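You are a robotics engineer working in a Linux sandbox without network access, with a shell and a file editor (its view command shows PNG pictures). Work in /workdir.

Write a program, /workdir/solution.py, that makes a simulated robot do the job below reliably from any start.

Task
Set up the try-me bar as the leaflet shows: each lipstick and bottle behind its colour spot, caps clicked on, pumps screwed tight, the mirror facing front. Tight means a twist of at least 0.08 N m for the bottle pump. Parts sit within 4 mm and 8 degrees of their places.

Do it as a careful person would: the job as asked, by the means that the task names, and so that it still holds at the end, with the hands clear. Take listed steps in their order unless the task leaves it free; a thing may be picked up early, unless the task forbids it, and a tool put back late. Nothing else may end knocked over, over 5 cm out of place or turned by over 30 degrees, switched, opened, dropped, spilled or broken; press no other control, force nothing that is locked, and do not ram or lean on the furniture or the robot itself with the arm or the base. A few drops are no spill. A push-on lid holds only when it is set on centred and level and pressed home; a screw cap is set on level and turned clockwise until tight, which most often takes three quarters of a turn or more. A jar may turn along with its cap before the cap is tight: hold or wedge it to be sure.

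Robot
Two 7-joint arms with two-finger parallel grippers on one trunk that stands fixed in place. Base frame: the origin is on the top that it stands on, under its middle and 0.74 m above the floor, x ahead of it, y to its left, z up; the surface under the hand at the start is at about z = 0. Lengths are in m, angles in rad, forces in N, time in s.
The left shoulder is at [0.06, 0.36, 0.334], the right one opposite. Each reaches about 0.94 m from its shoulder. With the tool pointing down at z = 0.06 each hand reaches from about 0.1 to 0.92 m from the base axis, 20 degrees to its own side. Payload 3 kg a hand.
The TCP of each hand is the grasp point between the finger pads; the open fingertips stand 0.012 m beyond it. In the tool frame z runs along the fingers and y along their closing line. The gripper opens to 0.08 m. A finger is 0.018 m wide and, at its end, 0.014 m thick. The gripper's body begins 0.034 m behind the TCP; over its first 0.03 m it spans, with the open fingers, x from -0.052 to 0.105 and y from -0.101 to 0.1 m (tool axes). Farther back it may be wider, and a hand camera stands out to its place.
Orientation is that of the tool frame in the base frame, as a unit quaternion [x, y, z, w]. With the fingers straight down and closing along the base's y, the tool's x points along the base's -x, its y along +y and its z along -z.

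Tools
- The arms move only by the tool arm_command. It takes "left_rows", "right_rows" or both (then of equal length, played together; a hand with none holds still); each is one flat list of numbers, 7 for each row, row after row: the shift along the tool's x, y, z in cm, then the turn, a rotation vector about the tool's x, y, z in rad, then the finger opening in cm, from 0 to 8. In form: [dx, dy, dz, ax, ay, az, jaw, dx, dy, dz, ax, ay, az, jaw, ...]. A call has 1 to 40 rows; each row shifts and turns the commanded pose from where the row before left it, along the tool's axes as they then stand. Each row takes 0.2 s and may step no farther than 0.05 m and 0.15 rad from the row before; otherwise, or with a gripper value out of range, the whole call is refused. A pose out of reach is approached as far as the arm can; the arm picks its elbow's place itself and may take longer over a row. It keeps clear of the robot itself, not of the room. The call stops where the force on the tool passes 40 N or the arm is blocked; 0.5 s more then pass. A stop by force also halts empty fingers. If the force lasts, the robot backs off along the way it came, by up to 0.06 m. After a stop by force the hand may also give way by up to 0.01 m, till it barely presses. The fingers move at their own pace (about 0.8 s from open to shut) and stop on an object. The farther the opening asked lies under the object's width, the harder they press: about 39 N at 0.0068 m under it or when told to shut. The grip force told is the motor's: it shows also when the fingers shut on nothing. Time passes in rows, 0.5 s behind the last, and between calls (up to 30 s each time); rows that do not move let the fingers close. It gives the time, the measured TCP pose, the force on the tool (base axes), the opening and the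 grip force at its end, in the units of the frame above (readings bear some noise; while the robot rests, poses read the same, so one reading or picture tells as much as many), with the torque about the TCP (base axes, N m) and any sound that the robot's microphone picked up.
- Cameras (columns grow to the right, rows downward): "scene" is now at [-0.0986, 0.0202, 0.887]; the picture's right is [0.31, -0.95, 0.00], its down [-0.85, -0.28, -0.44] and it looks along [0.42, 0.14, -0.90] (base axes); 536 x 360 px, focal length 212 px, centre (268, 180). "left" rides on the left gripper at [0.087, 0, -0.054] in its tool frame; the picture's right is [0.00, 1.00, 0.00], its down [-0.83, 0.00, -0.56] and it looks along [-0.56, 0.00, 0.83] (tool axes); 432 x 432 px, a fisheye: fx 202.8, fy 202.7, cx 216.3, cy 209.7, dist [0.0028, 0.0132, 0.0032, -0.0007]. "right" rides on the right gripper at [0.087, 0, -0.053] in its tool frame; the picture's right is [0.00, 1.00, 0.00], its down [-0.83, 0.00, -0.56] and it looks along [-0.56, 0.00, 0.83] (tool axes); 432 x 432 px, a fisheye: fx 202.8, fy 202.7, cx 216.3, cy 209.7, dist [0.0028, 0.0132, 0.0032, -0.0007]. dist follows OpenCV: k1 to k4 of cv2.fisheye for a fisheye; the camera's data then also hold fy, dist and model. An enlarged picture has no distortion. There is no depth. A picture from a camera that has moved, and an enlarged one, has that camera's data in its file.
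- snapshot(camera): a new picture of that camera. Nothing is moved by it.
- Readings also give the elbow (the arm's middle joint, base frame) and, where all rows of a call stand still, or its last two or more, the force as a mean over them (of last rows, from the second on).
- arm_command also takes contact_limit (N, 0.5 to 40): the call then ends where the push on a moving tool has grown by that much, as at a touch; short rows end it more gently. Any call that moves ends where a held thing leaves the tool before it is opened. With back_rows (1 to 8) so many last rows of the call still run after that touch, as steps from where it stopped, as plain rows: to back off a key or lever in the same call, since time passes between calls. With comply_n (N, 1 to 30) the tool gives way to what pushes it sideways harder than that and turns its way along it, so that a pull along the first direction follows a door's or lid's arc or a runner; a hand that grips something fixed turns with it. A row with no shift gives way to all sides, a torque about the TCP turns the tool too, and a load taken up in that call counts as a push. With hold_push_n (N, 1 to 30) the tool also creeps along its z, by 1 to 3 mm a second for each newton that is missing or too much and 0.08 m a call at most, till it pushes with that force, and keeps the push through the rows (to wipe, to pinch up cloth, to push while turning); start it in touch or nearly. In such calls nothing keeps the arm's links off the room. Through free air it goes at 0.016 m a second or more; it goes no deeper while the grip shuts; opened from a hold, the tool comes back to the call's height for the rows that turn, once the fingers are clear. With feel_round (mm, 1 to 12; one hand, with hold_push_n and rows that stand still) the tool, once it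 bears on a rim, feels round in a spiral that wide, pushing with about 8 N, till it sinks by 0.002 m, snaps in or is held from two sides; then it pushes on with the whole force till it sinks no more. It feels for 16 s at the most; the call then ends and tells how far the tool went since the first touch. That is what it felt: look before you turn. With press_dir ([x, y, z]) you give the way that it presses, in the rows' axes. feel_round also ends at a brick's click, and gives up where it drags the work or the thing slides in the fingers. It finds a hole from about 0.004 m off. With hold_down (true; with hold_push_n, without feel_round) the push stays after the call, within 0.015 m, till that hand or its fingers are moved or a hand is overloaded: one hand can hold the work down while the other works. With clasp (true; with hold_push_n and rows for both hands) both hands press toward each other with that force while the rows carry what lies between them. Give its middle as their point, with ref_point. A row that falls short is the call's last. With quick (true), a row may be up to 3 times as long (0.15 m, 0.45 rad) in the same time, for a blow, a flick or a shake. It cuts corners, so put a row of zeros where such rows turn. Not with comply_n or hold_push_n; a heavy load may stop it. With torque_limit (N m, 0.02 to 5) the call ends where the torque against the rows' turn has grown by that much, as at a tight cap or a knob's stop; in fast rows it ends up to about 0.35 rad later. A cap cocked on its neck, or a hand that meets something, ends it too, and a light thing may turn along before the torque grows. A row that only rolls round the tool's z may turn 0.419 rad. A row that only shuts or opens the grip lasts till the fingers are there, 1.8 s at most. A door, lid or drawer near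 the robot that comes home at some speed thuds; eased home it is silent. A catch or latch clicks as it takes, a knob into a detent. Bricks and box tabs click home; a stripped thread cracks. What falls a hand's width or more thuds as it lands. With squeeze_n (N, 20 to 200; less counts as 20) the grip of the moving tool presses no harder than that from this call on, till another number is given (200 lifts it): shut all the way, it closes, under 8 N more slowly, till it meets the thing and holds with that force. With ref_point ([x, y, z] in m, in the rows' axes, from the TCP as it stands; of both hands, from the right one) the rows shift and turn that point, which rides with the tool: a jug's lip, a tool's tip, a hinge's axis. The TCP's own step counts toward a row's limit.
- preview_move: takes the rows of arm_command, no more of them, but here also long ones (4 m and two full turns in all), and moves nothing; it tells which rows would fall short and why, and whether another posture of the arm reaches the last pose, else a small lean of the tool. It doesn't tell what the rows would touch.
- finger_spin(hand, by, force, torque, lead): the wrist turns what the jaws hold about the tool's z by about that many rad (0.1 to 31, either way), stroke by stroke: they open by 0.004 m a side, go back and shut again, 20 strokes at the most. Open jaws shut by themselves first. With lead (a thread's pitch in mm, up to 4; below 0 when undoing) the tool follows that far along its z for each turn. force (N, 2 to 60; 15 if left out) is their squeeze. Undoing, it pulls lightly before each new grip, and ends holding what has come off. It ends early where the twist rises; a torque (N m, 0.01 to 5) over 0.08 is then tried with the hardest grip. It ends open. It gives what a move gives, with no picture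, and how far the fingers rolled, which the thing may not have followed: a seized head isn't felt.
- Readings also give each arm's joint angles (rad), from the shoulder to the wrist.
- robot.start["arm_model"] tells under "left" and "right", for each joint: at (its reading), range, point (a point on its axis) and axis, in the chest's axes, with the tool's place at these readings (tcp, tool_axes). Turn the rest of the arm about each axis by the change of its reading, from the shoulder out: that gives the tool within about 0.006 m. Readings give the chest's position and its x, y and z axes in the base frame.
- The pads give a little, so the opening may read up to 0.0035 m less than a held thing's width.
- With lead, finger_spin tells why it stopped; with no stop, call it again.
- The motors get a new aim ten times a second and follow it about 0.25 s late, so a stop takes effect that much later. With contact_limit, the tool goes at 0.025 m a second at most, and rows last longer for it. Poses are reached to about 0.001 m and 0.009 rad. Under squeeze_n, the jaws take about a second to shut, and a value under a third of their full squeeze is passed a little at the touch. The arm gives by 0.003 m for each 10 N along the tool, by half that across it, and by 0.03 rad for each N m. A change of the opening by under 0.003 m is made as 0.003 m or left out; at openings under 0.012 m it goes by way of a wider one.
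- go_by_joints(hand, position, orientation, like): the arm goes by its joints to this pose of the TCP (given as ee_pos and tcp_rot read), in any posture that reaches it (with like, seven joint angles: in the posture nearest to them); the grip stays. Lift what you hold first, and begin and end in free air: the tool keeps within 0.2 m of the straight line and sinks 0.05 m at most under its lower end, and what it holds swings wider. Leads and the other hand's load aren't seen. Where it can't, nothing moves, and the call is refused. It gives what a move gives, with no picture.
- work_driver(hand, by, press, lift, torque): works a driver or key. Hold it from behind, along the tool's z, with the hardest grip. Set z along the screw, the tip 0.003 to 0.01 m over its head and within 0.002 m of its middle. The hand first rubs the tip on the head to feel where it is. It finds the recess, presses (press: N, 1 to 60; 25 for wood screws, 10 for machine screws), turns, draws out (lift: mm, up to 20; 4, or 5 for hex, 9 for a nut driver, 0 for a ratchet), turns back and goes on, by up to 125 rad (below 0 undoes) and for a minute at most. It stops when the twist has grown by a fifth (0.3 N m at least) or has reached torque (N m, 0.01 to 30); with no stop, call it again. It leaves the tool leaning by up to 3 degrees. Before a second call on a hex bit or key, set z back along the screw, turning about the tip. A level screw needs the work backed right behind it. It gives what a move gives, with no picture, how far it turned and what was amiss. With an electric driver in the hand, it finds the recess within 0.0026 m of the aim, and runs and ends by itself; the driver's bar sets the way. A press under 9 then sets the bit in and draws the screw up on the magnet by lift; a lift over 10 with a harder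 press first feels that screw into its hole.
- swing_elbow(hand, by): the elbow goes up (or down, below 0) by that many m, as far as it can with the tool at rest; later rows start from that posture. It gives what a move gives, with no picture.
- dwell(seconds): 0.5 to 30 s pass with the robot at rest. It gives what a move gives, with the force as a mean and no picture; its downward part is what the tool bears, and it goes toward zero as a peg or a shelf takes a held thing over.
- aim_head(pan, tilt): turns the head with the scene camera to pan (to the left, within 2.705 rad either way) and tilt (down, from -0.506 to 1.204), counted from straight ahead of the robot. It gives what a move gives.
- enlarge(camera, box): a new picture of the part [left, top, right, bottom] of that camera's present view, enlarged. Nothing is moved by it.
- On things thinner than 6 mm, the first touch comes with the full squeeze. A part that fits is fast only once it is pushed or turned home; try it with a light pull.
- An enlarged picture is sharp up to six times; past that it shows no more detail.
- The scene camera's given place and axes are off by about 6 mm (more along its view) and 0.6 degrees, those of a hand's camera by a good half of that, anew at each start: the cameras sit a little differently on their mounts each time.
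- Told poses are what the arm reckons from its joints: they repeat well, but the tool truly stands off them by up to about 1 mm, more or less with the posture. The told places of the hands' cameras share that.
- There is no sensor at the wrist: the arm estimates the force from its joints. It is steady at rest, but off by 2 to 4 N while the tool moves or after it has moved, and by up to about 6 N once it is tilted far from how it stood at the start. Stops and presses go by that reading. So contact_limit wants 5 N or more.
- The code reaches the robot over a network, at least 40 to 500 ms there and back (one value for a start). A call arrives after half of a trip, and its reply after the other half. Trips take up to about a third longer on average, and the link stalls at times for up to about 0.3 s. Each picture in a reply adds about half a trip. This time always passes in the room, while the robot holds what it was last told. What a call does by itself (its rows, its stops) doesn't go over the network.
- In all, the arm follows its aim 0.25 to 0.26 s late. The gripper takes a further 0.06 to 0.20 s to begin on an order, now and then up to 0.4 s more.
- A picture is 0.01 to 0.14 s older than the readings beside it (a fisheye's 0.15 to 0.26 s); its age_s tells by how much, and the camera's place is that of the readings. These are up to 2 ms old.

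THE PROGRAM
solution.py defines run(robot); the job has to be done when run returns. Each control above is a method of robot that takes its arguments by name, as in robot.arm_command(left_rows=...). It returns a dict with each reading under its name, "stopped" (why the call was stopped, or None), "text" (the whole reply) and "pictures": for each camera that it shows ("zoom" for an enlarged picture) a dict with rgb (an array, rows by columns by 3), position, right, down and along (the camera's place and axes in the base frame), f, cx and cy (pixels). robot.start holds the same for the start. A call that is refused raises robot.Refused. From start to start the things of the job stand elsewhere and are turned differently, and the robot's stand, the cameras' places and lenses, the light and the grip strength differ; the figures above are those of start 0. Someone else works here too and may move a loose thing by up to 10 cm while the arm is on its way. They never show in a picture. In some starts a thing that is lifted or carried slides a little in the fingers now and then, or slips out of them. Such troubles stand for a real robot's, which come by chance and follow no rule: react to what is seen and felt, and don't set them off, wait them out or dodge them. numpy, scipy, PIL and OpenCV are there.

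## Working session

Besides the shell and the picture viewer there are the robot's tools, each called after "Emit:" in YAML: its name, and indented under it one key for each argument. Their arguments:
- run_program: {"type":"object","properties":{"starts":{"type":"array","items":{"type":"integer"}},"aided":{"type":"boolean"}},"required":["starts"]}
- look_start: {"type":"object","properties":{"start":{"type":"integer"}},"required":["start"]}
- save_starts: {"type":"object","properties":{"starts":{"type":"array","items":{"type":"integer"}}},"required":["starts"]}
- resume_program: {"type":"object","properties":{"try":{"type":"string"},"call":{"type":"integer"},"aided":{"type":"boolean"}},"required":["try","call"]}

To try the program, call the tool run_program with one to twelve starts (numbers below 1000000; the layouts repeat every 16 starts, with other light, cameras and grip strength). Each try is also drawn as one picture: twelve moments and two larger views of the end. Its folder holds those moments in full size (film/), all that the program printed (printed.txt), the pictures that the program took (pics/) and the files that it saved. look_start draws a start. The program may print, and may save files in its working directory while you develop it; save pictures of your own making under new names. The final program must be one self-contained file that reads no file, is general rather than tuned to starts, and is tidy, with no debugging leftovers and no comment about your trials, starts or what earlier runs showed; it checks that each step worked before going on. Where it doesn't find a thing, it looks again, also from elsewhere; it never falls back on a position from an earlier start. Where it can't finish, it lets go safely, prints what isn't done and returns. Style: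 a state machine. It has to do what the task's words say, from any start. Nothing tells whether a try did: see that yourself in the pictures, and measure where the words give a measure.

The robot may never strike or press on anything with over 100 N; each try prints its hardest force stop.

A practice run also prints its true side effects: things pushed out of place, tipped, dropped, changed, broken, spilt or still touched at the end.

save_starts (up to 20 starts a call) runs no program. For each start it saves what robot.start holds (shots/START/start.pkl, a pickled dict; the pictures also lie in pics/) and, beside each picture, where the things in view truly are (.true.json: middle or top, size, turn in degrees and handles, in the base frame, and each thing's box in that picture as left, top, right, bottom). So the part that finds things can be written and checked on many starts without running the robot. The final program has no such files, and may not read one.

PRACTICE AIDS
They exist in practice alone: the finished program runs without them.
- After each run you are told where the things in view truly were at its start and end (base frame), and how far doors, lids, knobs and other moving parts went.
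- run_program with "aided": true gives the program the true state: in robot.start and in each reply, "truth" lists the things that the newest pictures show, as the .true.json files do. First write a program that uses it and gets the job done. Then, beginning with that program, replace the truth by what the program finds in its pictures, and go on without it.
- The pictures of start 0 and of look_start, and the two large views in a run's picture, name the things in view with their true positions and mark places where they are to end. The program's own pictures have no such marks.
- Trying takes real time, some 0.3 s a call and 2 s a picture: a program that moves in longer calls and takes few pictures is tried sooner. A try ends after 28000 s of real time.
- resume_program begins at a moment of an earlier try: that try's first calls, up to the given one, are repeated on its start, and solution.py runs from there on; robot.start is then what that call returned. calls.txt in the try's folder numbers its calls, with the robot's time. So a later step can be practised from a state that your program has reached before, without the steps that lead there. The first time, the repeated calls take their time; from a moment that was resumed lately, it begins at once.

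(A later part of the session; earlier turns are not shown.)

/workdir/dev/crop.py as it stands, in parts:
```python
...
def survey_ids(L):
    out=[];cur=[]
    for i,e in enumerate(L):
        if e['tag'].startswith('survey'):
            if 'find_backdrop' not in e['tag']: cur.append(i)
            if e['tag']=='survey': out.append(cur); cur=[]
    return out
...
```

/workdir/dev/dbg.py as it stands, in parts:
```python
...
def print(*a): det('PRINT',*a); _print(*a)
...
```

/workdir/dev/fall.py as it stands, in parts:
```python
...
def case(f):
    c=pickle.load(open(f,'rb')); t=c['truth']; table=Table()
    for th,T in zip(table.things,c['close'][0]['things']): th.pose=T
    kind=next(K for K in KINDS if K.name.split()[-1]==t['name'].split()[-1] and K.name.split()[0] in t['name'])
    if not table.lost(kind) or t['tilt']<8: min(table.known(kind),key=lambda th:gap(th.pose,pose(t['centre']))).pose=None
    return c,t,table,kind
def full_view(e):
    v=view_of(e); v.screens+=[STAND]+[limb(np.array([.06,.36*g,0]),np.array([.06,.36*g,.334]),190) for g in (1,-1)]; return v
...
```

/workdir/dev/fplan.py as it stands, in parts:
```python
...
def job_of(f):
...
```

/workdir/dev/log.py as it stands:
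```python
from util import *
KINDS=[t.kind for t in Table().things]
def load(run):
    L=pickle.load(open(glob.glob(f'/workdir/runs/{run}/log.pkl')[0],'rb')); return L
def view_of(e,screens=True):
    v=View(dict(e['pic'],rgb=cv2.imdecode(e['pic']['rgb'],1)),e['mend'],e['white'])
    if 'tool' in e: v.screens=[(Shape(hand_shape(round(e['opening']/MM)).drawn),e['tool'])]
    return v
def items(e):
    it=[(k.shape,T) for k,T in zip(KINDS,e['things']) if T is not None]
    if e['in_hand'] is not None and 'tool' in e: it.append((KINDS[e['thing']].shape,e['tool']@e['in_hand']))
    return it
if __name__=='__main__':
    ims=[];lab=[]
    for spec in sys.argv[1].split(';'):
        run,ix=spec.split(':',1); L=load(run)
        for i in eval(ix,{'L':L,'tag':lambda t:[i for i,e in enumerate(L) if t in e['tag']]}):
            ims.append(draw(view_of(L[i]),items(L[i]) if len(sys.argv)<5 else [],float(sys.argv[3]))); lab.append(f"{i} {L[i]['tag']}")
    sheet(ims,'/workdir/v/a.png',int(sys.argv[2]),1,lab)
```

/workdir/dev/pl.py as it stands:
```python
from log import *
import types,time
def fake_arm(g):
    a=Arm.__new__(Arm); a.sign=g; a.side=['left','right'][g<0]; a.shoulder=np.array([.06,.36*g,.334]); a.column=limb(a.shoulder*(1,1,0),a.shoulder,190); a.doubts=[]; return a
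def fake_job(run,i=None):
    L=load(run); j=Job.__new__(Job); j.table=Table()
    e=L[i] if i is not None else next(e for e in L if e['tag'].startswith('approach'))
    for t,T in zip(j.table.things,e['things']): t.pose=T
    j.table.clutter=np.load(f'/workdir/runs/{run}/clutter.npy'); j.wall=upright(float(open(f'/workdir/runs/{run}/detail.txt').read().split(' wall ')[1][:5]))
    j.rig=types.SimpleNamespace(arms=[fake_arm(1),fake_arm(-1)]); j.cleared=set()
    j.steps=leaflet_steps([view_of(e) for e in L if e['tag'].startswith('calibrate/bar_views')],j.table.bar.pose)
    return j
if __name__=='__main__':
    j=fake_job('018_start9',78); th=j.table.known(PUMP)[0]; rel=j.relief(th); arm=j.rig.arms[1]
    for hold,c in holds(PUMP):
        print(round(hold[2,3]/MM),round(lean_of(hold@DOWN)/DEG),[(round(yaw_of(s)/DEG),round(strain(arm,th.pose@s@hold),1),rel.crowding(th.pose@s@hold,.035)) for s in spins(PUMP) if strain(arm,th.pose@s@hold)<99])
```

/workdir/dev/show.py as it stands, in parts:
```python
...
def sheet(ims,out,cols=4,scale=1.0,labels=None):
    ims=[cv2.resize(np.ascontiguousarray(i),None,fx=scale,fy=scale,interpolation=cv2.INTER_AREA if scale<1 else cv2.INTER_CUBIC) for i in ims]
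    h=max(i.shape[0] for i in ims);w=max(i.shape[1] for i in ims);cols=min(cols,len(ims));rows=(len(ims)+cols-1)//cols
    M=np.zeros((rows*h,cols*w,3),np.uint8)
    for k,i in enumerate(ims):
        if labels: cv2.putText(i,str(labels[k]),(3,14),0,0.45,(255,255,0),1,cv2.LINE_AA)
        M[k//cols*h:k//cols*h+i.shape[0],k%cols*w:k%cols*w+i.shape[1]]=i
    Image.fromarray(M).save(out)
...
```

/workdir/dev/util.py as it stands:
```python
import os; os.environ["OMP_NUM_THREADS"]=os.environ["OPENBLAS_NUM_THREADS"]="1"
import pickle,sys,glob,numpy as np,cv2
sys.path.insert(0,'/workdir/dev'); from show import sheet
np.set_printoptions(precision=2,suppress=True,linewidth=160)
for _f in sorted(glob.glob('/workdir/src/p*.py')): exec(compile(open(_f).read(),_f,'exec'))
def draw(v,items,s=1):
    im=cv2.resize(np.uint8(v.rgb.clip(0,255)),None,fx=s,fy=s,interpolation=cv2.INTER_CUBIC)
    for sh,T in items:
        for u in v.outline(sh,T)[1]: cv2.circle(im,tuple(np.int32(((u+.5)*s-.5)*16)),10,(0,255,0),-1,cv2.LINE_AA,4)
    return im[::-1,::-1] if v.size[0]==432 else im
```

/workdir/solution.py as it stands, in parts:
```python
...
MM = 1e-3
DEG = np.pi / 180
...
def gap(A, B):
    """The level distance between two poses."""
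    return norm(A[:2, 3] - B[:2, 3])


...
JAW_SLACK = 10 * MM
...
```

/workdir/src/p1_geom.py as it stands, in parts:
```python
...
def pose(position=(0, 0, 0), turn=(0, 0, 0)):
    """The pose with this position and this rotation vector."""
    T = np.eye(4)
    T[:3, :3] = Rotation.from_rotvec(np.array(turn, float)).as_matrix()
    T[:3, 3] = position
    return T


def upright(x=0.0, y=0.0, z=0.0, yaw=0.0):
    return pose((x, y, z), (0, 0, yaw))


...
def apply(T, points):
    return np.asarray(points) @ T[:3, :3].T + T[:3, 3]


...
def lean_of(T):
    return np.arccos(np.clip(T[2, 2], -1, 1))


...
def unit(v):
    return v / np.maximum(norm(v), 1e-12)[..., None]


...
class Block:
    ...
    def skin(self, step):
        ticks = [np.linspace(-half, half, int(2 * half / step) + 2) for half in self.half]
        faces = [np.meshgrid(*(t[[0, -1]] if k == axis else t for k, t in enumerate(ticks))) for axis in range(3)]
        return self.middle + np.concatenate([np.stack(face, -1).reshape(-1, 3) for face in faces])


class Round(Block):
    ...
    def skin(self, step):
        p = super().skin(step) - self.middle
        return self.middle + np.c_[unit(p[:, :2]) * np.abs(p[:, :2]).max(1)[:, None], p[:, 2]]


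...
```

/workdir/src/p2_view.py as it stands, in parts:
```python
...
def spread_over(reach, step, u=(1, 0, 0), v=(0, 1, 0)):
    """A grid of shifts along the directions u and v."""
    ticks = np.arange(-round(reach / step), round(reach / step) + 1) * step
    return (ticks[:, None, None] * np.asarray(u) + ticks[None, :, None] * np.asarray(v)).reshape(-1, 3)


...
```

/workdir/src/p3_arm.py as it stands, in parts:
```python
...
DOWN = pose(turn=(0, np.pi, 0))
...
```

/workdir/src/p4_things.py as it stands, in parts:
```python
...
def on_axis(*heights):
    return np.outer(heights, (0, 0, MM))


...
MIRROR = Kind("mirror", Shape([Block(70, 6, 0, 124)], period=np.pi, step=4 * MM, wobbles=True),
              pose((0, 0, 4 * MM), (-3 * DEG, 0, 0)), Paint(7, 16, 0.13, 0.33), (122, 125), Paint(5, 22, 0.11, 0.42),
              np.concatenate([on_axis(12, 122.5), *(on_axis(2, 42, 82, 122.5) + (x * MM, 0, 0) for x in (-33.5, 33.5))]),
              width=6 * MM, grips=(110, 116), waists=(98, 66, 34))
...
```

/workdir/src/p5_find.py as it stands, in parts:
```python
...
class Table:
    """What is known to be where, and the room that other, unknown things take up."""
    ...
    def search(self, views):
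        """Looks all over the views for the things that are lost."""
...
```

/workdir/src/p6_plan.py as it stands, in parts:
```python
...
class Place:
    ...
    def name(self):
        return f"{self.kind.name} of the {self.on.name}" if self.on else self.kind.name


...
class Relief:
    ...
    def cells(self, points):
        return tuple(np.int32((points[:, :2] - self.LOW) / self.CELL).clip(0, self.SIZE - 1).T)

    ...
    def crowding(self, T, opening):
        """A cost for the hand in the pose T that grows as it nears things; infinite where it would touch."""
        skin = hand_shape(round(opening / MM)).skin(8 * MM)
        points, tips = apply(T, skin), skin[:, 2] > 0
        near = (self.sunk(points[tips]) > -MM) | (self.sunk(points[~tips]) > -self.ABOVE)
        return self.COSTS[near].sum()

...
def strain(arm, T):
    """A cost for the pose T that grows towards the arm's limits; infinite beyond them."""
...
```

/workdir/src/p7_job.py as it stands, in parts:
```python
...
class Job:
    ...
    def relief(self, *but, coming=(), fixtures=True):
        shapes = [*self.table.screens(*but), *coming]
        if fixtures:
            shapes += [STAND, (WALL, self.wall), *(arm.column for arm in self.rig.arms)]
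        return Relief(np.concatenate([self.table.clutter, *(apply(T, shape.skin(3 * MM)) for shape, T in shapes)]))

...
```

```bash
cd /workdir/dev; cat > f6.py <<'E'
from fplan import *
ims=[];lab=[]
for f in sorted(glob.glob(f'cases/*.res'),key=lambda f:f.split('_')[-1]):
    j,th=job_of(f)
    if th.pose is None or not 80<lean_of(th.pose)/DEG<100 or 's0' in f and 's02' not in f or th.kind is MIRROR: continue
    rel=j.relief(th); k=th.kind; T=th.pose; ax=unit(T[:3,2]*(1,1,0)); yaw=np.arctan2(ax[1],ax[0]); c=apply(T,(0,0,k.waists[0]*MM)); c[2]+=max(0,.0175-k.width/2)
    o=f[10:-4]+f' at {np.int32(c/MM)} yaw {yaw/DEG:.0f}:'
    for flip in (0,1):
        for lean in (45,32,16,0,-16,-32,-45):
            H=upright(*c,yaw)@pose(turn=(0,lean*DEG,0))@upright(yaw=flip*np.pi)@DOWN
            cr=rel.crowding(H,k.width+JAW_SLACK)
            o+=' '+''.join(a.side[0] if strain(a,H)<99 else '-' for a in j.rig.arms)+('X ' if cr>99 else f'{cr:<2.0f}')
        o+=' |'
    print(f'{o:>125}')
    im=rel.layers[...,0].copy(); im=cv2.applyColorMap(np.uint8((im/0.15).clip(0,1)*255),cv2.COLORMAP_TURBO)[...,::-1].copy()
    im[rel.cells(apply(T,k.shape.skin(.001)))]=255; im[rel.cells(apply(T,on_axis(k.shape.high[2]/MM))+spread_over(.003,.001))]=(255,0,0)
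    r,cc=[int(x[0]) for x in rel.cells(c[None])]; ims.append(im[r-100:r+100,cc-100:cc+100][::-1,::-1].copy()); lab.append(f[10:-4])
sheet(ims,'/workdir/v/a.png',8,1.2,lab)
E
python3 f6.py
```

```text
           06_s02_bottle at [ 537 -164   19] yaw 6: -rX  -rX  lrX  lrX  lr12 lr6  l-X  | -rX  -rX  lrX  lrX  lr6  lr6  l-6  |
               20_214_cap at [236 156  18] yaw 127: -rX  -rX  -rX  -rX  lrX  lrX  lrX  | --X  --X  --X  --X  l-X  l-X  l-X  |
                 17_226_cap at [316 103  17] yaw 6: lrX  lrX  lrX  lrX  lrX  lrX  -rX  | lrX  lrX  lrX  lrX  lrX  lrX  -rX  |
               25_303_cap at [261  22  17] yaw -36: lrX  lrX  lrX  lr24 lr6  --X  --X  | lrX  lrX  lrX  lrX  lr6  -rX  -rX  |
                17_206_cap at [255  63  17] yaw -6: lrX  lrX  lrX  lrX  lrX  -rX  -rX  | lrX  lrX  lrX  lrX  lrX  -rX  -rX  |
                18_223_cap at [254 -15  18] yaw 22: lrX  lrX  lrX  lrX  lrX  lrX  l-X  | lrX  lrX  lrX  lrX  lrX  lrX  l-X  |
                18_243_cap at [270  39  17] yaw 76: -rX  -rX  -rX  -rX  -rX  --X  --X  | lrX  lrX  lrX  lrX  lrX  l-X  l-X  |
               16_111_cap at [251  32  17] yaw -31: lrX  lrX  lr6  lr3  lr6  --X  --X  | lrX  lrX  lr6  lr3  lr6  -rX  -rX  |
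         17_137_lipstick at [357 289  17] yaw -165: -rX  -rX  -rX  lrX  lrX  l-X  l-X  | -rX  -rX  -rX  lrX  lrX  l-X  l-X  |
       24_116_lipstick at [ 414 -236   17] yaw -67: -rX  -rX  lrX  lrX  lrX  lrX  l-X  | -rX  -rX  lrX  lrX  lrX  lrX  lrX  |
          30_170_lipstick at [330 255  17] yaw 149: -rX  -rX  -rX  -rX  lrX  lrX  lrX  | --X  -rX  -rX  -rX  lrX  lrX  lrX  |
            30_131_pot at [ 586 -212   18] yaw -50: -rX  -rX  -r1  -r1  lrX  lrX  lrX  | -rX  -rX  -r1  -r1  lrX  lrX  lrX  |
               19_091_pot at [451 -93  18] yaw 110: -rX  -rX  -rX  -rX  -rX  -rX  lrX  | --X  l-X  l-X  lrX  lrX  lrX  lrX  |
            25_129_pot at [ 361 -213   18] yaw 179: l-X  l-X  l-X  lrX  lrX  lrX  lrX  | l-X  l-X  l-X  lrX  lrX  lrX  lrX  |
            05_s02_pot at [ 411 -211   18] yaw -82: -rX  -rX  lr3  lr1  l-3  l-X  l-X  | -rX  -rX  -rX  -rX  -r6  -r6  -r24 |
           16_046_pot at [ 539 -205   18] yaw -147: l-X  l-X  l-X  lrX  lrX  -rX  -rX  | l-X  lrX  lrX  lrX  lrX  -rX  -rX  |
            18_120_pot at [ 467 -237   18] yaw -98: -rX  -rX  --1  l-1  l-1  l-3  l-X  | -rX  -rX  -rX  -rX  -r3  -r1  -r1  |
            20_123_pot at [ 333 -228   18] yaw 107: -rX  lrX  lrX  l-X  l-X  lrX  -rX  | --X  l-X  l-X  l-X  l-X  lrX  -rX  |
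           24_120_pot at [ 394 -144   18] yaw -178: l-X  l-X  lrX  lrX  lrX  lrX  lrX  | l-X  l-X  lrX  lrX  lrX  lrX  lrX  |
              24_052_pump at [381 135  49] yaw -62: lrX  l-X  l-X  l-X  l-X  --X  --X  | -rX  -rX  -rX  -rX  -rX  -rX  -rX  |
             18_100_pump at [386  11  49] yaw -163: l-3  lr1  lr1  lr1  lr3  lr24 lrX  | l-X  lr3  lr1  lr1  lr3  lr24 lrX  |
               16_091_pump at [240 -48  17] yaw 10: lrX  lrX  lrX  lrX  lrX  l-X  l-X  | lrX  lrX  lrX  lrX  lrX  l-X  l-X  |
               17_072_pump at [345  -2  47] yaw 67: lrX  lrX  -r1  -r1  -r1  --X  --X  | lrX  lrX  lr6  lr1  l-1  l-X  l-X  |
              20_087_pump at [374 -98  49] yaw 139: -rX  lrX  lr6  lr1  lr1  lr1  lr3  | -rX  lrX  lr6  lr1  lr1  lr1  lr1  |
           16_072_pump at [ 430 -150   17] yaw 177: l-X  lrX  lrX  lrX  lrX  lrX  lrX  | l-X  lrX  lrX  lrX  lrX  lrX  lrX  |
            19_072_pump at [ 376 -163   17] yaw 11: lrX  lr12 lr1  lr1  lrX  l-X  l-X  | lrX  lr12 lr1  lr1  lr12 l-X  l-X  |
          24_096_pump at [ 454 -208   17] yaw -162: l-X  l-X  lrX  lrX  lrX  lrX  lrX  | l-X  l-X  lrX  lrX  lrX  lrX  lrX  |
             20_068_pump at [311 -32  43] yaw -110: l-X  l-X  l-X  l-X  lrX  lrX  lrX  | --X  --X  -rX  -rX  -rX  -rX  -rX  |
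               19_052_pump at [300  45  49] yaw 58: lrX  lr3  lr1  -r1  -r1  --1  --3  | lrX  lrX  lr6  lr1  lr1  l-1  l-3  |
```

View /workdir/v/a.png

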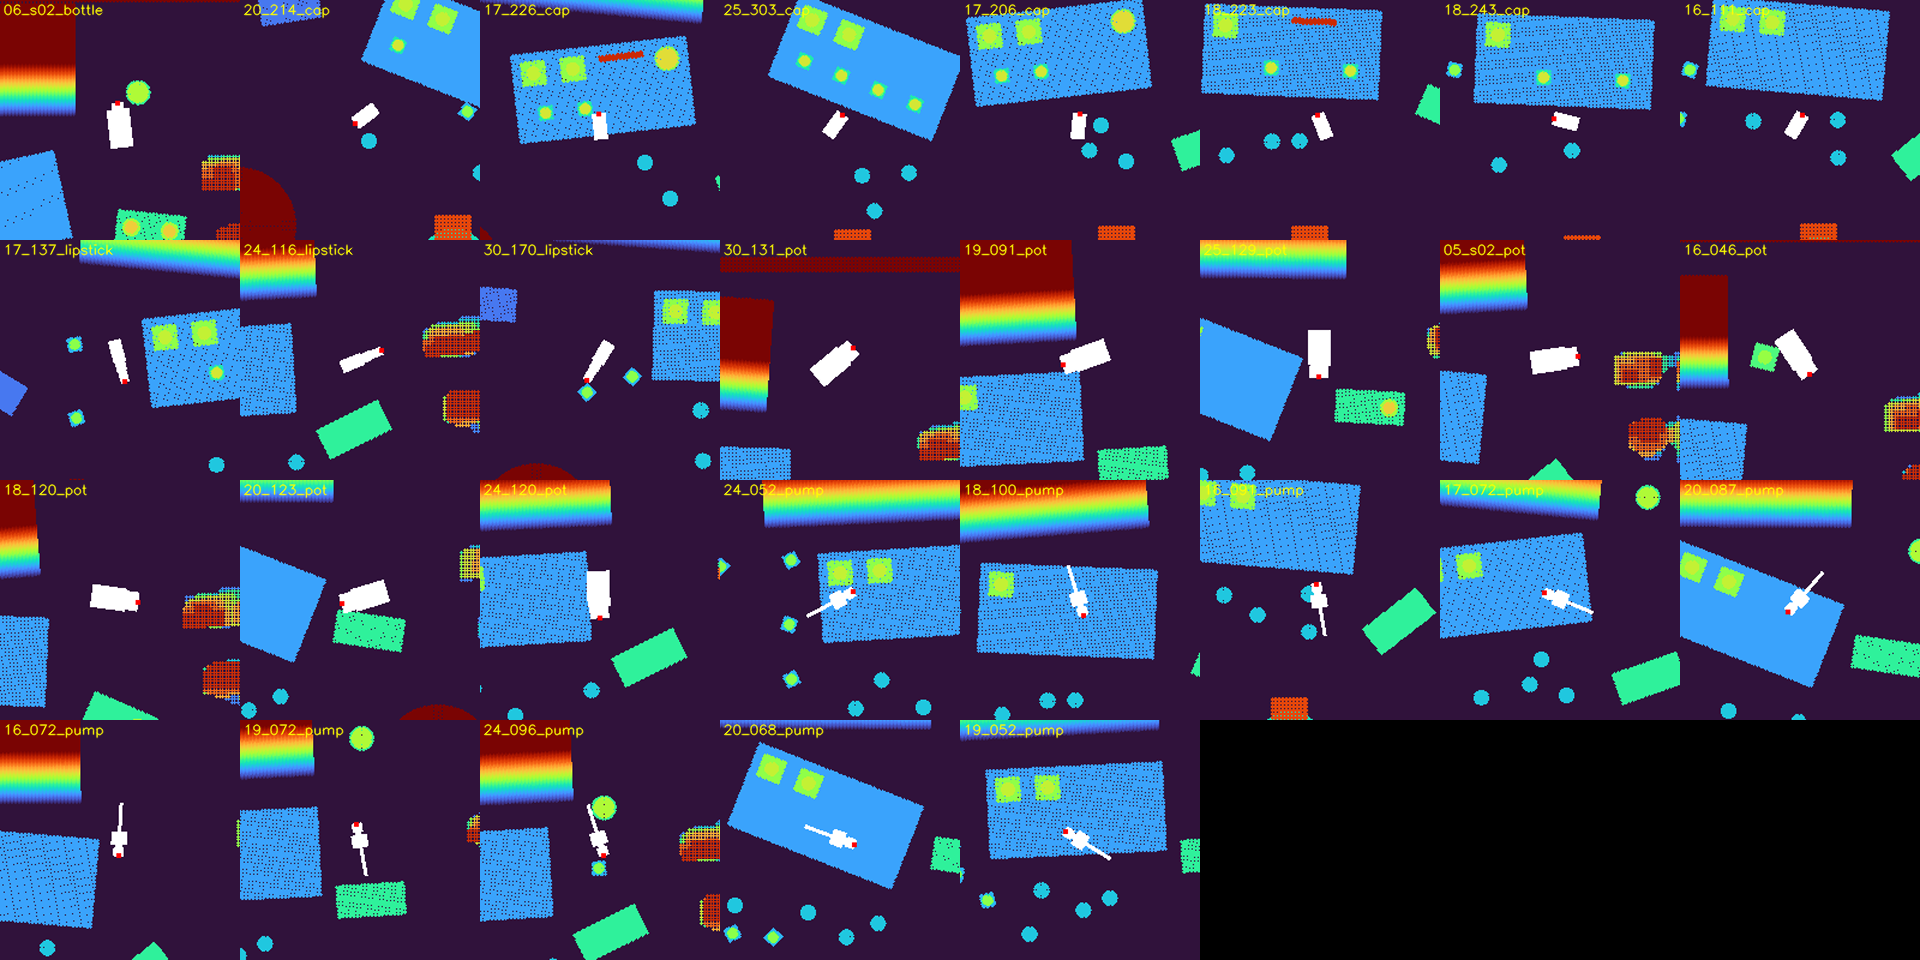

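```bash
cd /workdir/dev; cat > f7.py <<'E'
from fall import *
from crop import survey_ids
import util
def searched(table,views):
    rec={}; m=Table.measure
    def mm(s,*a):
        r=m(s,*a); rec[id(r[1])]=r; return r
    Table.measure=mm; lost=[t for t in table.things if t.pose is None]; table.search(views); Table.measure=m
    return [(t,rec[id(t.pose)][0] if t.pose is not None else 0) for t in lost]
def first(run):
    L=load(run); sv=[L[i] for i in survey_ids(L)[0]]; table=Table()
    for th,T in zip(table.things,sv[-1]['things']): th.pose=T
    print(run,' '.join(f'{t.kind.name[:3]}{a*100:.0f}' for t,a in searched(table,[full_view(e) for e in sv])),flush=True)
def fallen(f):
    c,t,table,kind=case(f)
    r=[f"{th.kind.name[:3]}{a*100:.0f}@{gap(th.pose,pose(t['centre']))/MM:.0f}" for th,a in searched(table,[full_view(e) for e in c['survey']]) if a]
    if r: print(f[10:-4],t['tilt'],*r,flush=True)
if __name__=='__main__':
    import multiprocessing as mp
    cv2.setNumThreads(1); util.ALIKE=.3
    with mp.Pool(2) as p:
        p.map(first,[r.split('/')[-1] for r in sorted(glob.glob('/workdir/runs/021*'))],1)
        p.map(fallen,sorted(glob.glob(f'cases/*.pkl'),key=lambda f:f.split('_')[-1]),1)
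E
timeout 570 python3 f7.py
```

```text
021_start10 pec105 buf111 rub40 cor57 pet63 plu64 pum72 pum95 pum98 mir72 mir68 swa73 cap63 cap69 cap72 cap73
021_start0 pec79 buf103 rub48 cor56 pet57 plu68 pum78 pum86 pum97 mir82 mir77 swa82 cap62 cap71 cap72 cap78
021_start11 pec82 buf91 rub61 cor68 pet55 plu66 pum72 pum85 pum92 mir56 mir78 swa81 cap65 cap69 cap71 cap77
021_start12 pec92 buf119 rub57 cor67 pet63 plu67 pum78 pum98 pum99 mir91 mir85 swa97 cap72 cap75 cap81 cap88
021_start13 pec90 buf106 rub55 cor70 pet58 plu66 pum81 pum90 pum98 mir60 mir78 swa81 cap60 cap72 cap73 cap74
021_start14 pec88 buf114 rub53 cor62 pet67 plu69 pum68 pum75 pum87 mir87 mir78 swa61 cap59 cap67 cap71 cap72
021_start3 pec108 buf112 rub57 cor65 pet63 plu76 pum80 pum102 pum109 mir89 mir83 swa79 cap73 cap76 cap78 cap81
021_start15 pec96 buf98 rub52 cor62 pet54 plu48 pum78 pum97 pum101 mir66 mir73 swa91 cap63 cap65 cap68 cap74
021_start6 pec94 buf107 rub56 cor58 pet66 plu68 pum73 pum90 pum101 mir69 mir81 swa85 cap60 cap67 cap72 cap74
021_start5 pec78 buf110 rub54 cor68 pet69 plu78 pum73 pum81 pum90 mir87 mir74 swa73 cap65 cap65 cap69 cap79
021_start7 pec110 buf105 rub69 cor61 pet68 plu71 pum79 pum91 pum97 mir79 mir85 swa79 cap69 cap75 cap76 cap80
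021_start9 pec115 buf116 rub67 cor73 pet73 plu65 pum72 pum98 pum103 mir87 mir79 swa97 cap65 cap76 cap80 cap85
06_s02_bottle 90 buf31@21
30_046_bottle 0 buf106@1
06_s04_bottle 90 buf36@16
18_223_cap 90 cap35@320
25_303_cap 90 cap38@254
25_283_cap 0 cap73@3
25_252_lipstick 0 cor71@0
20_184_lipstick 0 plu55@1
24_116_lipstick 90 plu35@24
30_170_lipstick 90 rub40@26
24_161_lipstick 0 rub67@1 plu33@593
30_174_lipstick 0 rub40@84 cor64@0
24_072_lipstick 0 plu69@1
18_140_lipstick 91 pet30@28
25_149_mirror 0 mir90@1
18_120_pot 90 swa34@116
18_144_mirror 101 pet30@73
24_120_pot 90 plu35@73
```

```bash
cd /workdir; ls; ls src dev; wc -l src/*.py dev/*.py
```

```text
dev
mont.py
pics
runs
shots
solution.py
src
start0
v
dev:
base0.py
build.sh
c1.py
c2.py
c3.py
c4.py
c5.py
c6.py
c7.py
c8.py
c9.py
cal0.py
cal1.pkl
cal1.py
cal2.py
cal3.py
cal4.py
cal5.py
cal6.py
cases
cases.py
cl.py
crop.py
cs.py
data.py
dbg.py
dep.py
dims.py
dims2.py
drop1.py
e1.py
e2.py
e3.py
ed.py
exp1.py
exp2.py
exp3.py
f1.py
f2.py
f3.py
f4.py
f5.py
f6.py
f7.py
fall.py
fall2.py
fplan.py
held.py
insp.py
kin.py
lay.py
log.py
old
pl.py
plan1.py
pres.py
rel.py
seats.py
show.py
sim.py
slide.py
sub.py
t1.py
tiles.py
util.py

src:
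p1_geom.py
p2_view.py
p3_arm.py
p4_things.py
p5_find.py
p6_plan.py
p7_job.py
   196 src/p1_geom.py
   252 src/p2_view.py
   223 src/p3_arm.py
   103 src/p4_things.py
   339 src/p5_find.py
   211 src/p6_plan.py
   478 src/p7_job.py
    47 dev/base0.py
    25 dev/c1.py
    19 dev/c2.py
    15 dev/c3.py
    33 dev/c4.py
    13 dev/c5.py
    27 dev/c6.py
    42 dev/c7.py
    10 dev/c8.py
    39 dev/c9.py
    54 dev/cal0.py
    17 dev/cal1.py
    15 dev/cal2.py
     8 dev/cal3.py
    19 dev/cal4.py
     8 dev/cal5.py
    14 dev/cal6.py
    16 dev/cases.py
    11 dev/cl.py
    25 dev/crop.py
     7 dev/cs.py
    21 dev/data.py
    92 dev/dbg.py
    19 dev/dep.py
    49 dev/dims.py
    41 dev/dims2.py
    48 dev/drop1.py
    75 dev/e1.py
    36 dev/e2.py
    98 dev/e3.py
    87 dev/ed.py
    44 dev/exp1.py
    32 dev/exp2.py
    45 dev/exp3.py
     8 dev/f1.py
    14 dev/f2.py
    13 dev/f3.py
     6 dev/f4.py
     8 dev/f5.py
    18 dev/f6.py
    23 dev/f7.py
    23 dev/fall.py
    61 dev/fall2.py
    25 dev/fplan.py
    15 dev/held.py
    20 dev/insp.py
    17 dev/kin.py
    20 dev/lay.py
    19 dev/log.py
    16 dev/pl.py
    39 dev/plan1.py
    46 dev/pres.py
    47 dev/rel.py
    17 dev/seats.py
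    14 dev/show.py
    34 dev/sim.py
    23 dev/slide.py
     7 dev/sub.py
     8 dev/t1.py
    17 dev/tiles.py
    10 dev/util.py
  3521 total
```

```bash
cd /workdir; cat src/p1*.py src/p2*.py
```

```text
"""Sets up the try-me bar: bottles, pumps, swab pot and mirror, lipsticks, caps.

Lengths are in metres, angles in radians, poses are 4x4 matrices in the base frame.
"""
import copy
import enum
import functools
import itertools
from dataclasses import dataclass, replace

import cv2
import numpy as np
from scipy import ndimage
from scipy.optimize import least_squares, linear_sum_assignment
from scipy.spatial.transform import Rotation

MM = 1e-3
DEG = np.pi / 180


# ---------------------------------------------------------------- poses

def pose(position=(0, 0, 0), turn=(0, 0, 0)):
    """The pose with this position and this rotation vector."""
    T = np.eye(4)
    T[:3, :3] = Rotation.from_rotvec(np.array(turn, float)).as_matrix()
    T[:3, 3] = position
    return T


def upright(x=0.0, y=0.0, z=0.0, yaw=0.0):
    return pose((x, y, z), (0, 0, yaw))


def raised(T, by):
    return upright(z=by) @ T


def inverse(T):
    return np.linalg.inv(T)


def apply(T, points):
    return np.asarray(points) @ T[:3, :3].T + T[:3, 3]


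def turn_of(T):
    return Rotation.from_matrix(T[:3, :3]).as_rotvec()


def yaw_of(T):
    return np.arctan2(T[1, 0], T[0, 0])


def lean_of(T):
    return np.arccos(np.clip(T[2, 2], -1, 1))


def norm(v):
    return np.sqrt(np.einsum("...i,...i", v, v))


def unit(v):
    return v / np.maximum(norm(v), 1e-12)[..., None]


def wrapped(angle, period=2 * np.pi):
    return (angle + period / 2) % period - period / 2


def gap(A, B):
    """The level distance between two poses."""
    return norm(A[:2, 3] - B[:2, 3])


# ---------------------------------------------------------------- shapes

def corners_of(low, high):
    return np.array(list(itertools.product(*zip(low, high))))


def line(a, b, step):
    """Points and tangents along a straight edge."""
    a, b = np.array(a, float), np.array(b, float)
    n = int(np.clip(norm(b - a) / step, 5, 24))
    share = (np.arange(n)[:, None] + 1) / (n + 1)
    return a + share * (b - a), np.tile(unit(b - a), (n, 1))


def circle(x, y, z, radius, step):
    """Points and tangents along a level circle."""
    a = np.linspace(0, 2 * np.pi, max(12, int(2 * np.pi * radius / step)), endpoint=False)
    return (np.c_[x + radius * np.cos(a), y + radius * np.sin(a), z + 0 * a],
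            np.c_[-np.sin(a), np.cos(a), 0 * a])


class Block:
    """A box with level faces; its sizes are given in mm."""

    def __init__(self, width, depth, low, high, x=0, y=0):
        self.middle = np.array([x, y, (low + high) / 2]) * MM
        self.half = np.array([width, depth, high - low]) * MM / 2

    def distance(self, points):
        q = np.abs(points - self.middle) - self.half
        return norm(np.maximum(q, 0)) + np.minimum(q.max(-1), 0)

    def edges(self, eye, step):
        signs = [np.array(s) for s in itertools.product((-1, 1), repeat=3)]
        return [line(self.middle + a * self.half, self.middle + b * self.half, step)
                for a, b in itertools.combinations(signs, 2)
                if (a != b).sum() == 1 and (self.half[2] > 0 or a[2] == b[2] == 1)]

    def skin(self, step):
        ticks = [np.linspace(-half, half, int(2 * half / step) + 2) for half in self.half]
        faces = [np.meshgrid(*(t[[0, -1]] if k == axis else t for k, t in enumerate(ticks))) for axis in range(3)]
        return self.middle + np.concatenate([np.stack(face, -1).reshape(-1, 3) for face in faces])


class Round(Block):
    """An upright cylinder; its sizes are given in mm."""

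    def __init__(self, diameter, low, high, x=0, y=0):
        super().__init__(diameter, diameter, low, high, x, y)

    def distance(self, points):
        p = points - self.middle
        q = np.stack([norm(p[..., :2]), np.abs(p[..., 2])], -1) - self.half[1:]
        return norm(np.maximum(q, 0)) + np.minimum(q.max(-1), 0)

    def edges(self, eye, step):
        (x, y, z), (radius, _, half) = self.middle, self.half
        edges = [circle(x, y, level, radius, step) for level in {z - half, z + half}]
        away = np.hypot(eye[0] - x, eye[1] - y)
        if half > 0 and away > 1.2 * radius:
            for side in (-1, 1):
                a = np.arctan2(eye[1] - y, eye[0] - x) + side * np.arccos(radius / away)
                u, v = x + radius * np.cos(a), y + radius * np.sin(a)
                edges.append(line((u, v, z - half), (u, v, z + half), step))
        return edges

    def skin(self, step):
        p = super().skin(step) - self.middle
        return self.middle + np.c_[unit(p[:, :2]) * np.abs(p[:, :2]).max(1)[:, None], p[:, 2]]


class Shape:
    """Solids with sharp edges, flat marks on them, and soft solids that only take up room.

    The origin is in the middle of the foot; period is the turn after which it looks the same (0: round).
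    One that wobbles stands in a slot, where it may lean a little about its x axis.
    """

    def __init__(self, solids, marks=(), soft=(), period=2 * np.pi, step=1.5 * MM, wobbles=False):
        self.drawn = [*solids, *marks]
        self.solids = [*solids, *soft]
        self.period, self.step, self.wobbles = period, step, wobbles
        self.low = np.min([s.middle - s.half for s in self.solids], 0)
        self.high = np.max([s.middle + s.half for s in self.solids], 0)
        self.middle = (self.low + self.high) / 2
        self.corners = corners_of(self.low, self.high)

    def distance(self, points):
        return np.min([s.distance(points) for s in self.solids], 0)

    def shows_yaw(self, T):
        return self.period > 0 or np.sin(lean_of(T)) > 0.5

    def around(self, T, margin):
        """The corners of a box that holds the shape in the pose T, with a margin."""
        return apply(T, corners_of(self.low - margin, self.high + margin))

    @functools.lru_cache
    def skin(self, step):
        """Points all over its surface, about step apart."""
        return np.concatenate([s.skin(step) for s in self.solids])

    def hides(self, eye, points):
        """Which of the points the shape hides from the eye (all in its own frame)."""
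        way = eye - points
        with np.errstate(divide="ignore", invalid="ignore"):
            a, b = (self.low - points) / way, (self.high - points) / way
        enter, leave = np.minimum(a, b).max(1).clip(0, 1), np.maximum(a, b).min(1).clip(0, 1)
        hidden = leave > enter
        if hidden.any():
            share = enter[hidden, None] + (leave - enter)[hidden, None] * np.linspace(0, 1, 24) ** 1.5
            rays = points[hidden, None] + share[..., None] * way[hidden, None]
            hidden[hidden] = (self.distance(rays) < -0.05 * MM).any(1)
        return hidden

    def edges(self, eye):
        """Points and tangents of the edges that show from the eye."""
        pieces = [piece for s in self.drawn for piece in s.edges(eye, self.step)]
        points, tangents = (np.concatenate(part) for part in zip(*pieces))
        shown = ~self.hides(eye, points)
        return points[shown], tangents[shown]


# ---------------------------------------------------------------- pictures

FAINT_EDGE = 0.012
FINE = (1.2, 0.8, 0.6)


def sample(image, pixels):
    """The image's values at these (column, row) places, interpolated."""
    flat = np.float32(pixels).reshape(-1, 2)
    grid = np.pad(flat, ((0, 512 - len(flat) % 512), (0, 0))).reshape(-1, 512, 2)
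    values = cv2.remap(image, grid, None, cv2.INTER_LINEAR, borderMode=cv2.BORDER_REPLICATE)
    return values.reshape(grid.size // 2, -1)[:len(flat)].reshape(pixels.shape[:-1] + image.shape[2:])


def blurred(image, sigma):
    return cv2.GaussianBlur(np.float32(image), (0, 0), sigma)


def disc(radius):
    return cv2.getStructuringElement(cv2.MORPH_ELLIPSE, (2 * int(radius) + 1,) * 2)


def stitched(pictures):
    """One picture from enlarged pictures that a camera took from one place."""
    f = min(picture["f"] for picture in pictures)
    spans = [(np.array([(0, 0), p["rgb"].shape[1::-1]]) - (p["cx"], p["cy"])) * f / p["f"] for p in pictures]
    low, high = np.min(spans, (0, 1)), np.max(spans, (0, 1))
    total = 0
    for picture, span in zip(pictures, spans):
        scale, rgb = f / picture["f"], picture["rgb"]
        weight = np.outer(*(np.bartlett(n + 2)[1:-1] for n in rgb.shape[:2]))[..., None] ** 2
        warp = np.c_[scale * np.eye(2), span[0] - low + (scale - 1) / 2]
        total += cv2.warpAffine(np.dstack([rgb * weight, weight]), warp, np.int32(high - low))
    nearest = ndimage.distance_transform_edt(total[..., 3] == 0, return_distances=False, return_indices=True)
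    total = total[tuple(nearest)]
    return dict(pictures[0], rgb=total[..., :3] / total[..., 3:], f=f, cx=-low[0], cy=-low[1])


class View:
    """An enlarged picture. mend corrects its camera's told pose; white is the table's colour in it.

    screens lists the shapes, with their poses, that may hide something from it.
    """

    def __init__(self, picture, mend, white):
        self.told = np.eye(4)
        axes = np.array([picture["right"], picture["down"], picture["along"]]).T
        self.told[:3, :3] = Rotation.from_matrix(axes).as_matrix()
        self.told[:3, 3] = picture["position"]
        self.camera, self.white = self.told @ mend, white
        self.f = picture["f"]
        self.centre = np.array([picture["cx"], picture["cy"]]) - 0.5
        self.rgb = blurred(picture["rgb"], 0.8)
        self.tone = np.log(self.rgb + 25)
        self.detail = blurred(norm(blurred(self.tone, 1.0) - blurred(self.tone, 2.5)), 2)
        self.size = np.array(self.rgb.shape[1::-1])
        self.screens, self.grains = [], {}

    @property
    def eye(self):
        return self.camera[:3, 3]

    def behind(self, screens):
        """The same view with more screens."""
        view = copy.copy(self)
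        view.screens = [*self.screens, *screens]
        return view

    def project(self, points):
        q = (points - self.eye) @ self.camera[:3, :3]
        return q[..., :2] / np.maximum(q[..., 2:], 1e-4) * self.f + self.centre

    def on_level(self, pixels, z):
        """Where the rays through these pixels meet the level z."""
        flat = (pixels - self.centre) / self.f
        rays = np.concatenate([flat, np.ones_like(flat[..., :1])], -1) @ self.camera[:3, :3].T
        return self.eye + rays * (z - self.eye[2]) / np.minimum(rays[..., 2:], -1e-4)

    def frames(self, points):
        pixels = self.project(points)
        return ((pixels > 3) & (pixels < self.size - 4)).all(-1)

    def shows(self, points):
        shown = self.frames(points)
        for shape, T in self.screens:
            back = inverse(T)
            shown[shown] = ~shape.hides(apply(back, self.eye), apply(back, points[shown]))
        return shown

    def pixel(self, point):
        """The size of a pixel at this point."""
        return max((point - self.eye) @ self.camera[:3, 2], 0.01) / self.f

    def colours(self, points):
        """The hue in degrees and the depth of the colour seen at these points."""
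        red, green, blue = np.moveaxis(np.log(sample(self.rgb, self.project(points)) / self.white + 0.1), -1, 0)
        a, b = red - green, (red + green - 2 * blue) / np.sqrt(3)
        return np.degrees(np.arctan2(b, a)), np.hypot(a, b)

    def grain(self, sigma):
        """For each pixel, twice the angle of the edge's normal, as a vector that is long at clear edges."""
        sigma = max(round(2 * sigma) / 2, 0.7)
        if sigma not in self.grains:
            soft = blurred(self.tone, sigma) * np.float32(np.hypot(sigma, 1.2) / 10)
            gx, gy = cv2.Sobel(soft, cv2.CV_32F, 1, 0), cv2.Sobel(soft, cv2.CV_32F, 0, 1)
            xx, xy, yy = (np.einsum("ijk,ijk->ij", *pair) for pair in ((gx, gx), (gx, gy), (gy, gy)))
            self.grains[sigma] = np.dstack([xx - yy, 2 * xy]) / (xx + yy + (3 * FAINT_EDGE) ** 2)[..., None] ** 0.85
        return self.grains[sigma]

    def strange(self):
        """Two masks: where the table should show past the screens, and where something else shows there."""
        pixels = np.dstack(np.meshgrid(*(np.arange(2, n - 2, 5) for n in self.size)))
        table = cv2.erode(cv2.resize(np.uint8(self.shows(self.on_level(pixels, 0))), self.size), disc(7))
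        busy = np.uint8(self.detail > 0.011 + np.percentile(self.detail, 30))
        regions, _ = ndimage.label(cv2.morphologyEx(busy, cv2.MORPH_CLOSE, disc(5)) == 0)
        enclosed = np.uint8((regions == 0) | (np.bincount(regions.ravel())[regions] < 4000))
        return np.float32(np.dstack([table, table * cv2.erode(enclosed, disc(2))]))

    def unexplained(self):
        """A mask of the pixels in which none of the screens shows."""
        mask = np.ones(self.size[::-1], np.float32)
        for shape, T in self.screens:
            for solid in shape.solids:
                points = apply(T, solid.skin(10 * MM))
                pixels = self.project(points[(points - self.eye) @ self.camera[:3, 2] > 10 * MM])
                if len(pixels):
                    cv2.fillConvexPoly(mask, cv2.convexHull(np.int32(pixels)), 0)
        return cv2.erode(mask, disc(3))

    def outline(self, shape, T):
        """The shape's visible edge points (own frame), their pixels and their normals there."""
        points, tangents = shape.edges(apply(inverse(T), self.eye))
        shown = self.shows(apply(T, points))
        points, tangents = points[shown], tangents[shown]
        pixels = self.project(apply(T, points))
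        along = self.project(apply(T, points + 0.1 * MM * tangents)) - pixels
        long = norm(along) * self.pixel(T[:3, 3]) > 0.02 * MM
        return points[long], pixels[long], unit(along[long])[:, ::-1] * (1, -1)

    def edges_near(self, pixels, normals, reach):
        """For each pixel, the offset along its normal to the likeliest edge, and that edge's strength."""
        offsets = np.arange(-reach - 1.5, reach + 1.6, 0.5)
        across = pixels[:, None] + offsets[:, None] * normals[:, None]
        aside = normals[:, None, ::-1] * (1, -1)
        profile = np.mean([sample(self.tone, across + k * aside) for k in (-2, -1, 0, 1, 2)], 0)
        slope, offsets = norm(profile[:, 2:] - profile[:, :-2]), offsets[2:-2]
        before, here, after = slope[:, :-2], slope[:, 1:-1], slope[:, 2:]
        peaks = here * ((here >= before) & (here >= after))
        best = (np.sqrt(peaks) * np.exp(-(offsets / reach) ** 2)).argmax(1)
        before, here, after, strength = (a[np.arange(len(best)), best] for a in (before, here, after, peaks))
        finer = 0.25 * (after - before) / np.maximum(2 * here - before - after, 1e-6)
        return offsets[best] + finer.clip(-0.25, 0.25), strength


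def fit_edges(views, shape, T, free=None, reaches=(2, *FINE), axes=None):
    """Moves the shape till its edges lie on the pictures' edges, and returns its pose.

    free marks the shifts and turns that may change, in the frame axes; if these are left out, the
    shape moves as on a table. reaches are the search widths in mm.
    """
    if free is None:
        free = (1, 1, 0, shape.wobbles, 0, shape.shows_yaw(T))
    nudges = np.diag([0.1 * MM] * 3 + [0.003] * 3)[np.flatnonzero(free)]

    def moved(by):
        frame = upright(*apply(T, shape.middle), yaw_of(T)) if axes is None else axes
        return frame @ pose(by[:3], by[3:]) @ inverse(frame) @ T

    for reach in reaches:
        rows, nudged = [], [moved(nudge) for nudge in nudges]
        for view in views:
            points, pixels, normals = view.outline(shape, T)
            if len(points) >= 10:
                width = max(reach * MM / view.pixel(apply(T, points.mean(0))), 2.0)
                offsets, strength = view.edges_near(pixels, normals, width)
                slopes = [((view.project(apply(N, points)) - pixels) * normals).sum(1) for N in nudged]
                rows.append(np.column_stack([strength, offsets / width, *(s / width for s in slopes)]))
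        if not rows:
            break
        rows = np.concatenate(rows)
        strength, offsets, slopes = rows[:, 0], rows[:, 1], rows[:, 2:]
        trust = strength ** 2 / (strength ** 2 + (2 * FAINT_EDGE) ** 2)
        step = np.zeros(len(nudges))
        for spread in (0.7, 0.5, 0.3, 0.3):
            weights = trust / (1 + ((offsets - slopes @ step) / spread) ** 2) ** 2
            step = np.linalg.solve(slopes.T * weights @ slopes + 1e-3 * np.eye(len(nudges)),
                                   slopes.T * weights @ offsets)
        T = moved(step @ nudges)
    return T


def outline_share(views, shape, T):
    """The share of the shape's outline that lies on edges which run the same way."""
    met = [np.zeros(10)]
    for view in views:
        points, pixels, normals = view.outline(shape, T)
        if len(points) >= 10:
            near = max(0.5 * MM / view.pixel(apply(T, points.mean(0))), 1.0)
            offsets, strength = view.edges_near(pixels, normals, 2 * near)
            nx, ny = normals.T
            grain = unit(sample(view.grain(0), pixels + offsets[:, None] * normals))
            alike = (grain * np.c_[nx * nx - ny * ny, 2 * nx * ny]).sum(1) > 0.7
            met.append(alike & (strength > FAINT_EDGE) & (np.abs(offsets) < near))
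    return np.concatenate(met).mean()


def edge_scores(views, shape, T, shifts, blur):
    """For each shift of the pose T, how well the shape's outline meets edges."""
    scores = np.zeros(len(shifts))
    for view in views:
        points, _, normals = view.outline(shape, T)
        if len(points) >= 10:
            nx, ny = normals.T
            met = sample(view.grain(blur / view.pixel(T[:3, 3])), view.project(apply(T, points) + shifts[:, None]))
            scores += (met[..., 0] * (nx * nx - ny * ny) + met[..., 1] * (2 * nx * ny)).clip(0).mean(1)
    return scores


def search_edges(views, shape, guesses, shifts, blur):
    """Of all guessed poses, each moved by all shifts, the one whose outline meets the most edges."""
    scores = np.array([edge_scores(views, shape, T, shifts, blur) for T in guesses])
    guess, shift = np.unravel_index(scores.argmax(), scores.shape)
    return pose(shifts[shift]) @ guesses[guess]


def spread_over(reach, step, u=(1, 0, 0), v=(0, 1, 0)):
    """A grid of shifts along the directions u and v."""
    ticks = np.arange(-round(reach / step), round(reach / step) + 1) * step
    return (ticks[:, None, None] * np.asarray(u) + ticks[None, :, None] * np.asarray(v)).reshape(-1, 3)


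def fit_resting(views, shape, T, reach, turns=(0,)):
    """The pose of a thing that rests within reach of the pose T, turned by about one of the turns."""
    step, middle = np.clip(reach / 8, 0.8 * MM, 4 * MM), pose(apply(T, shape.middle))
    guesses = [middle @ upright(yaw=turn) @ inverse(middle) @ T for turn in (turns if shape.shows_yaw(T) else [0])]
    if shape.wobbles:
        guesses = [guess @ pose(turn=(lean * DEG, 0, 0)) for guess in guesses for lean in np.arange(-6, 7, 1.5)]
    T = search_edges(views, shape, guesses, spread_over(reach, step), step / 2)
    return fit_edges(views, shape, T, reaches=(max(2, step / MM), 1.6, 1.0, 0.6))


def fit_held(view, shape, T):
    """The pose of a thing that hung in the pose T before the camera, and may have slid down since."""
    axes = upright(yaw=yaw_of(view.camera))
    T = fit_edges([view], shape, T, (1, 0, 0, 0, 0, 0), (1.5, 1), axes)
    kept = fit_edges([view], shape, T, (1, 1, 0, shape.wobbles, 0, shape.wobbles), FINE)
    slid = search_edges([view], shape, [T], np.outer(np.arange(-32, 3), (0, 0, 0.5 * MM)), 0.3 * MM)
    slid, free = (fit_edges([view], shape, slid, (1, away, 1, 0, 0, 0), FINE, axes) for away in (0, 1))
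    lower = T[2, 3] - max(slid[2, 3], free[2, 3]) > 1.5 * MM
    return slid if lower and outline_share([view], shape, slid) > outline_share([view], shape, kept) else kept
```

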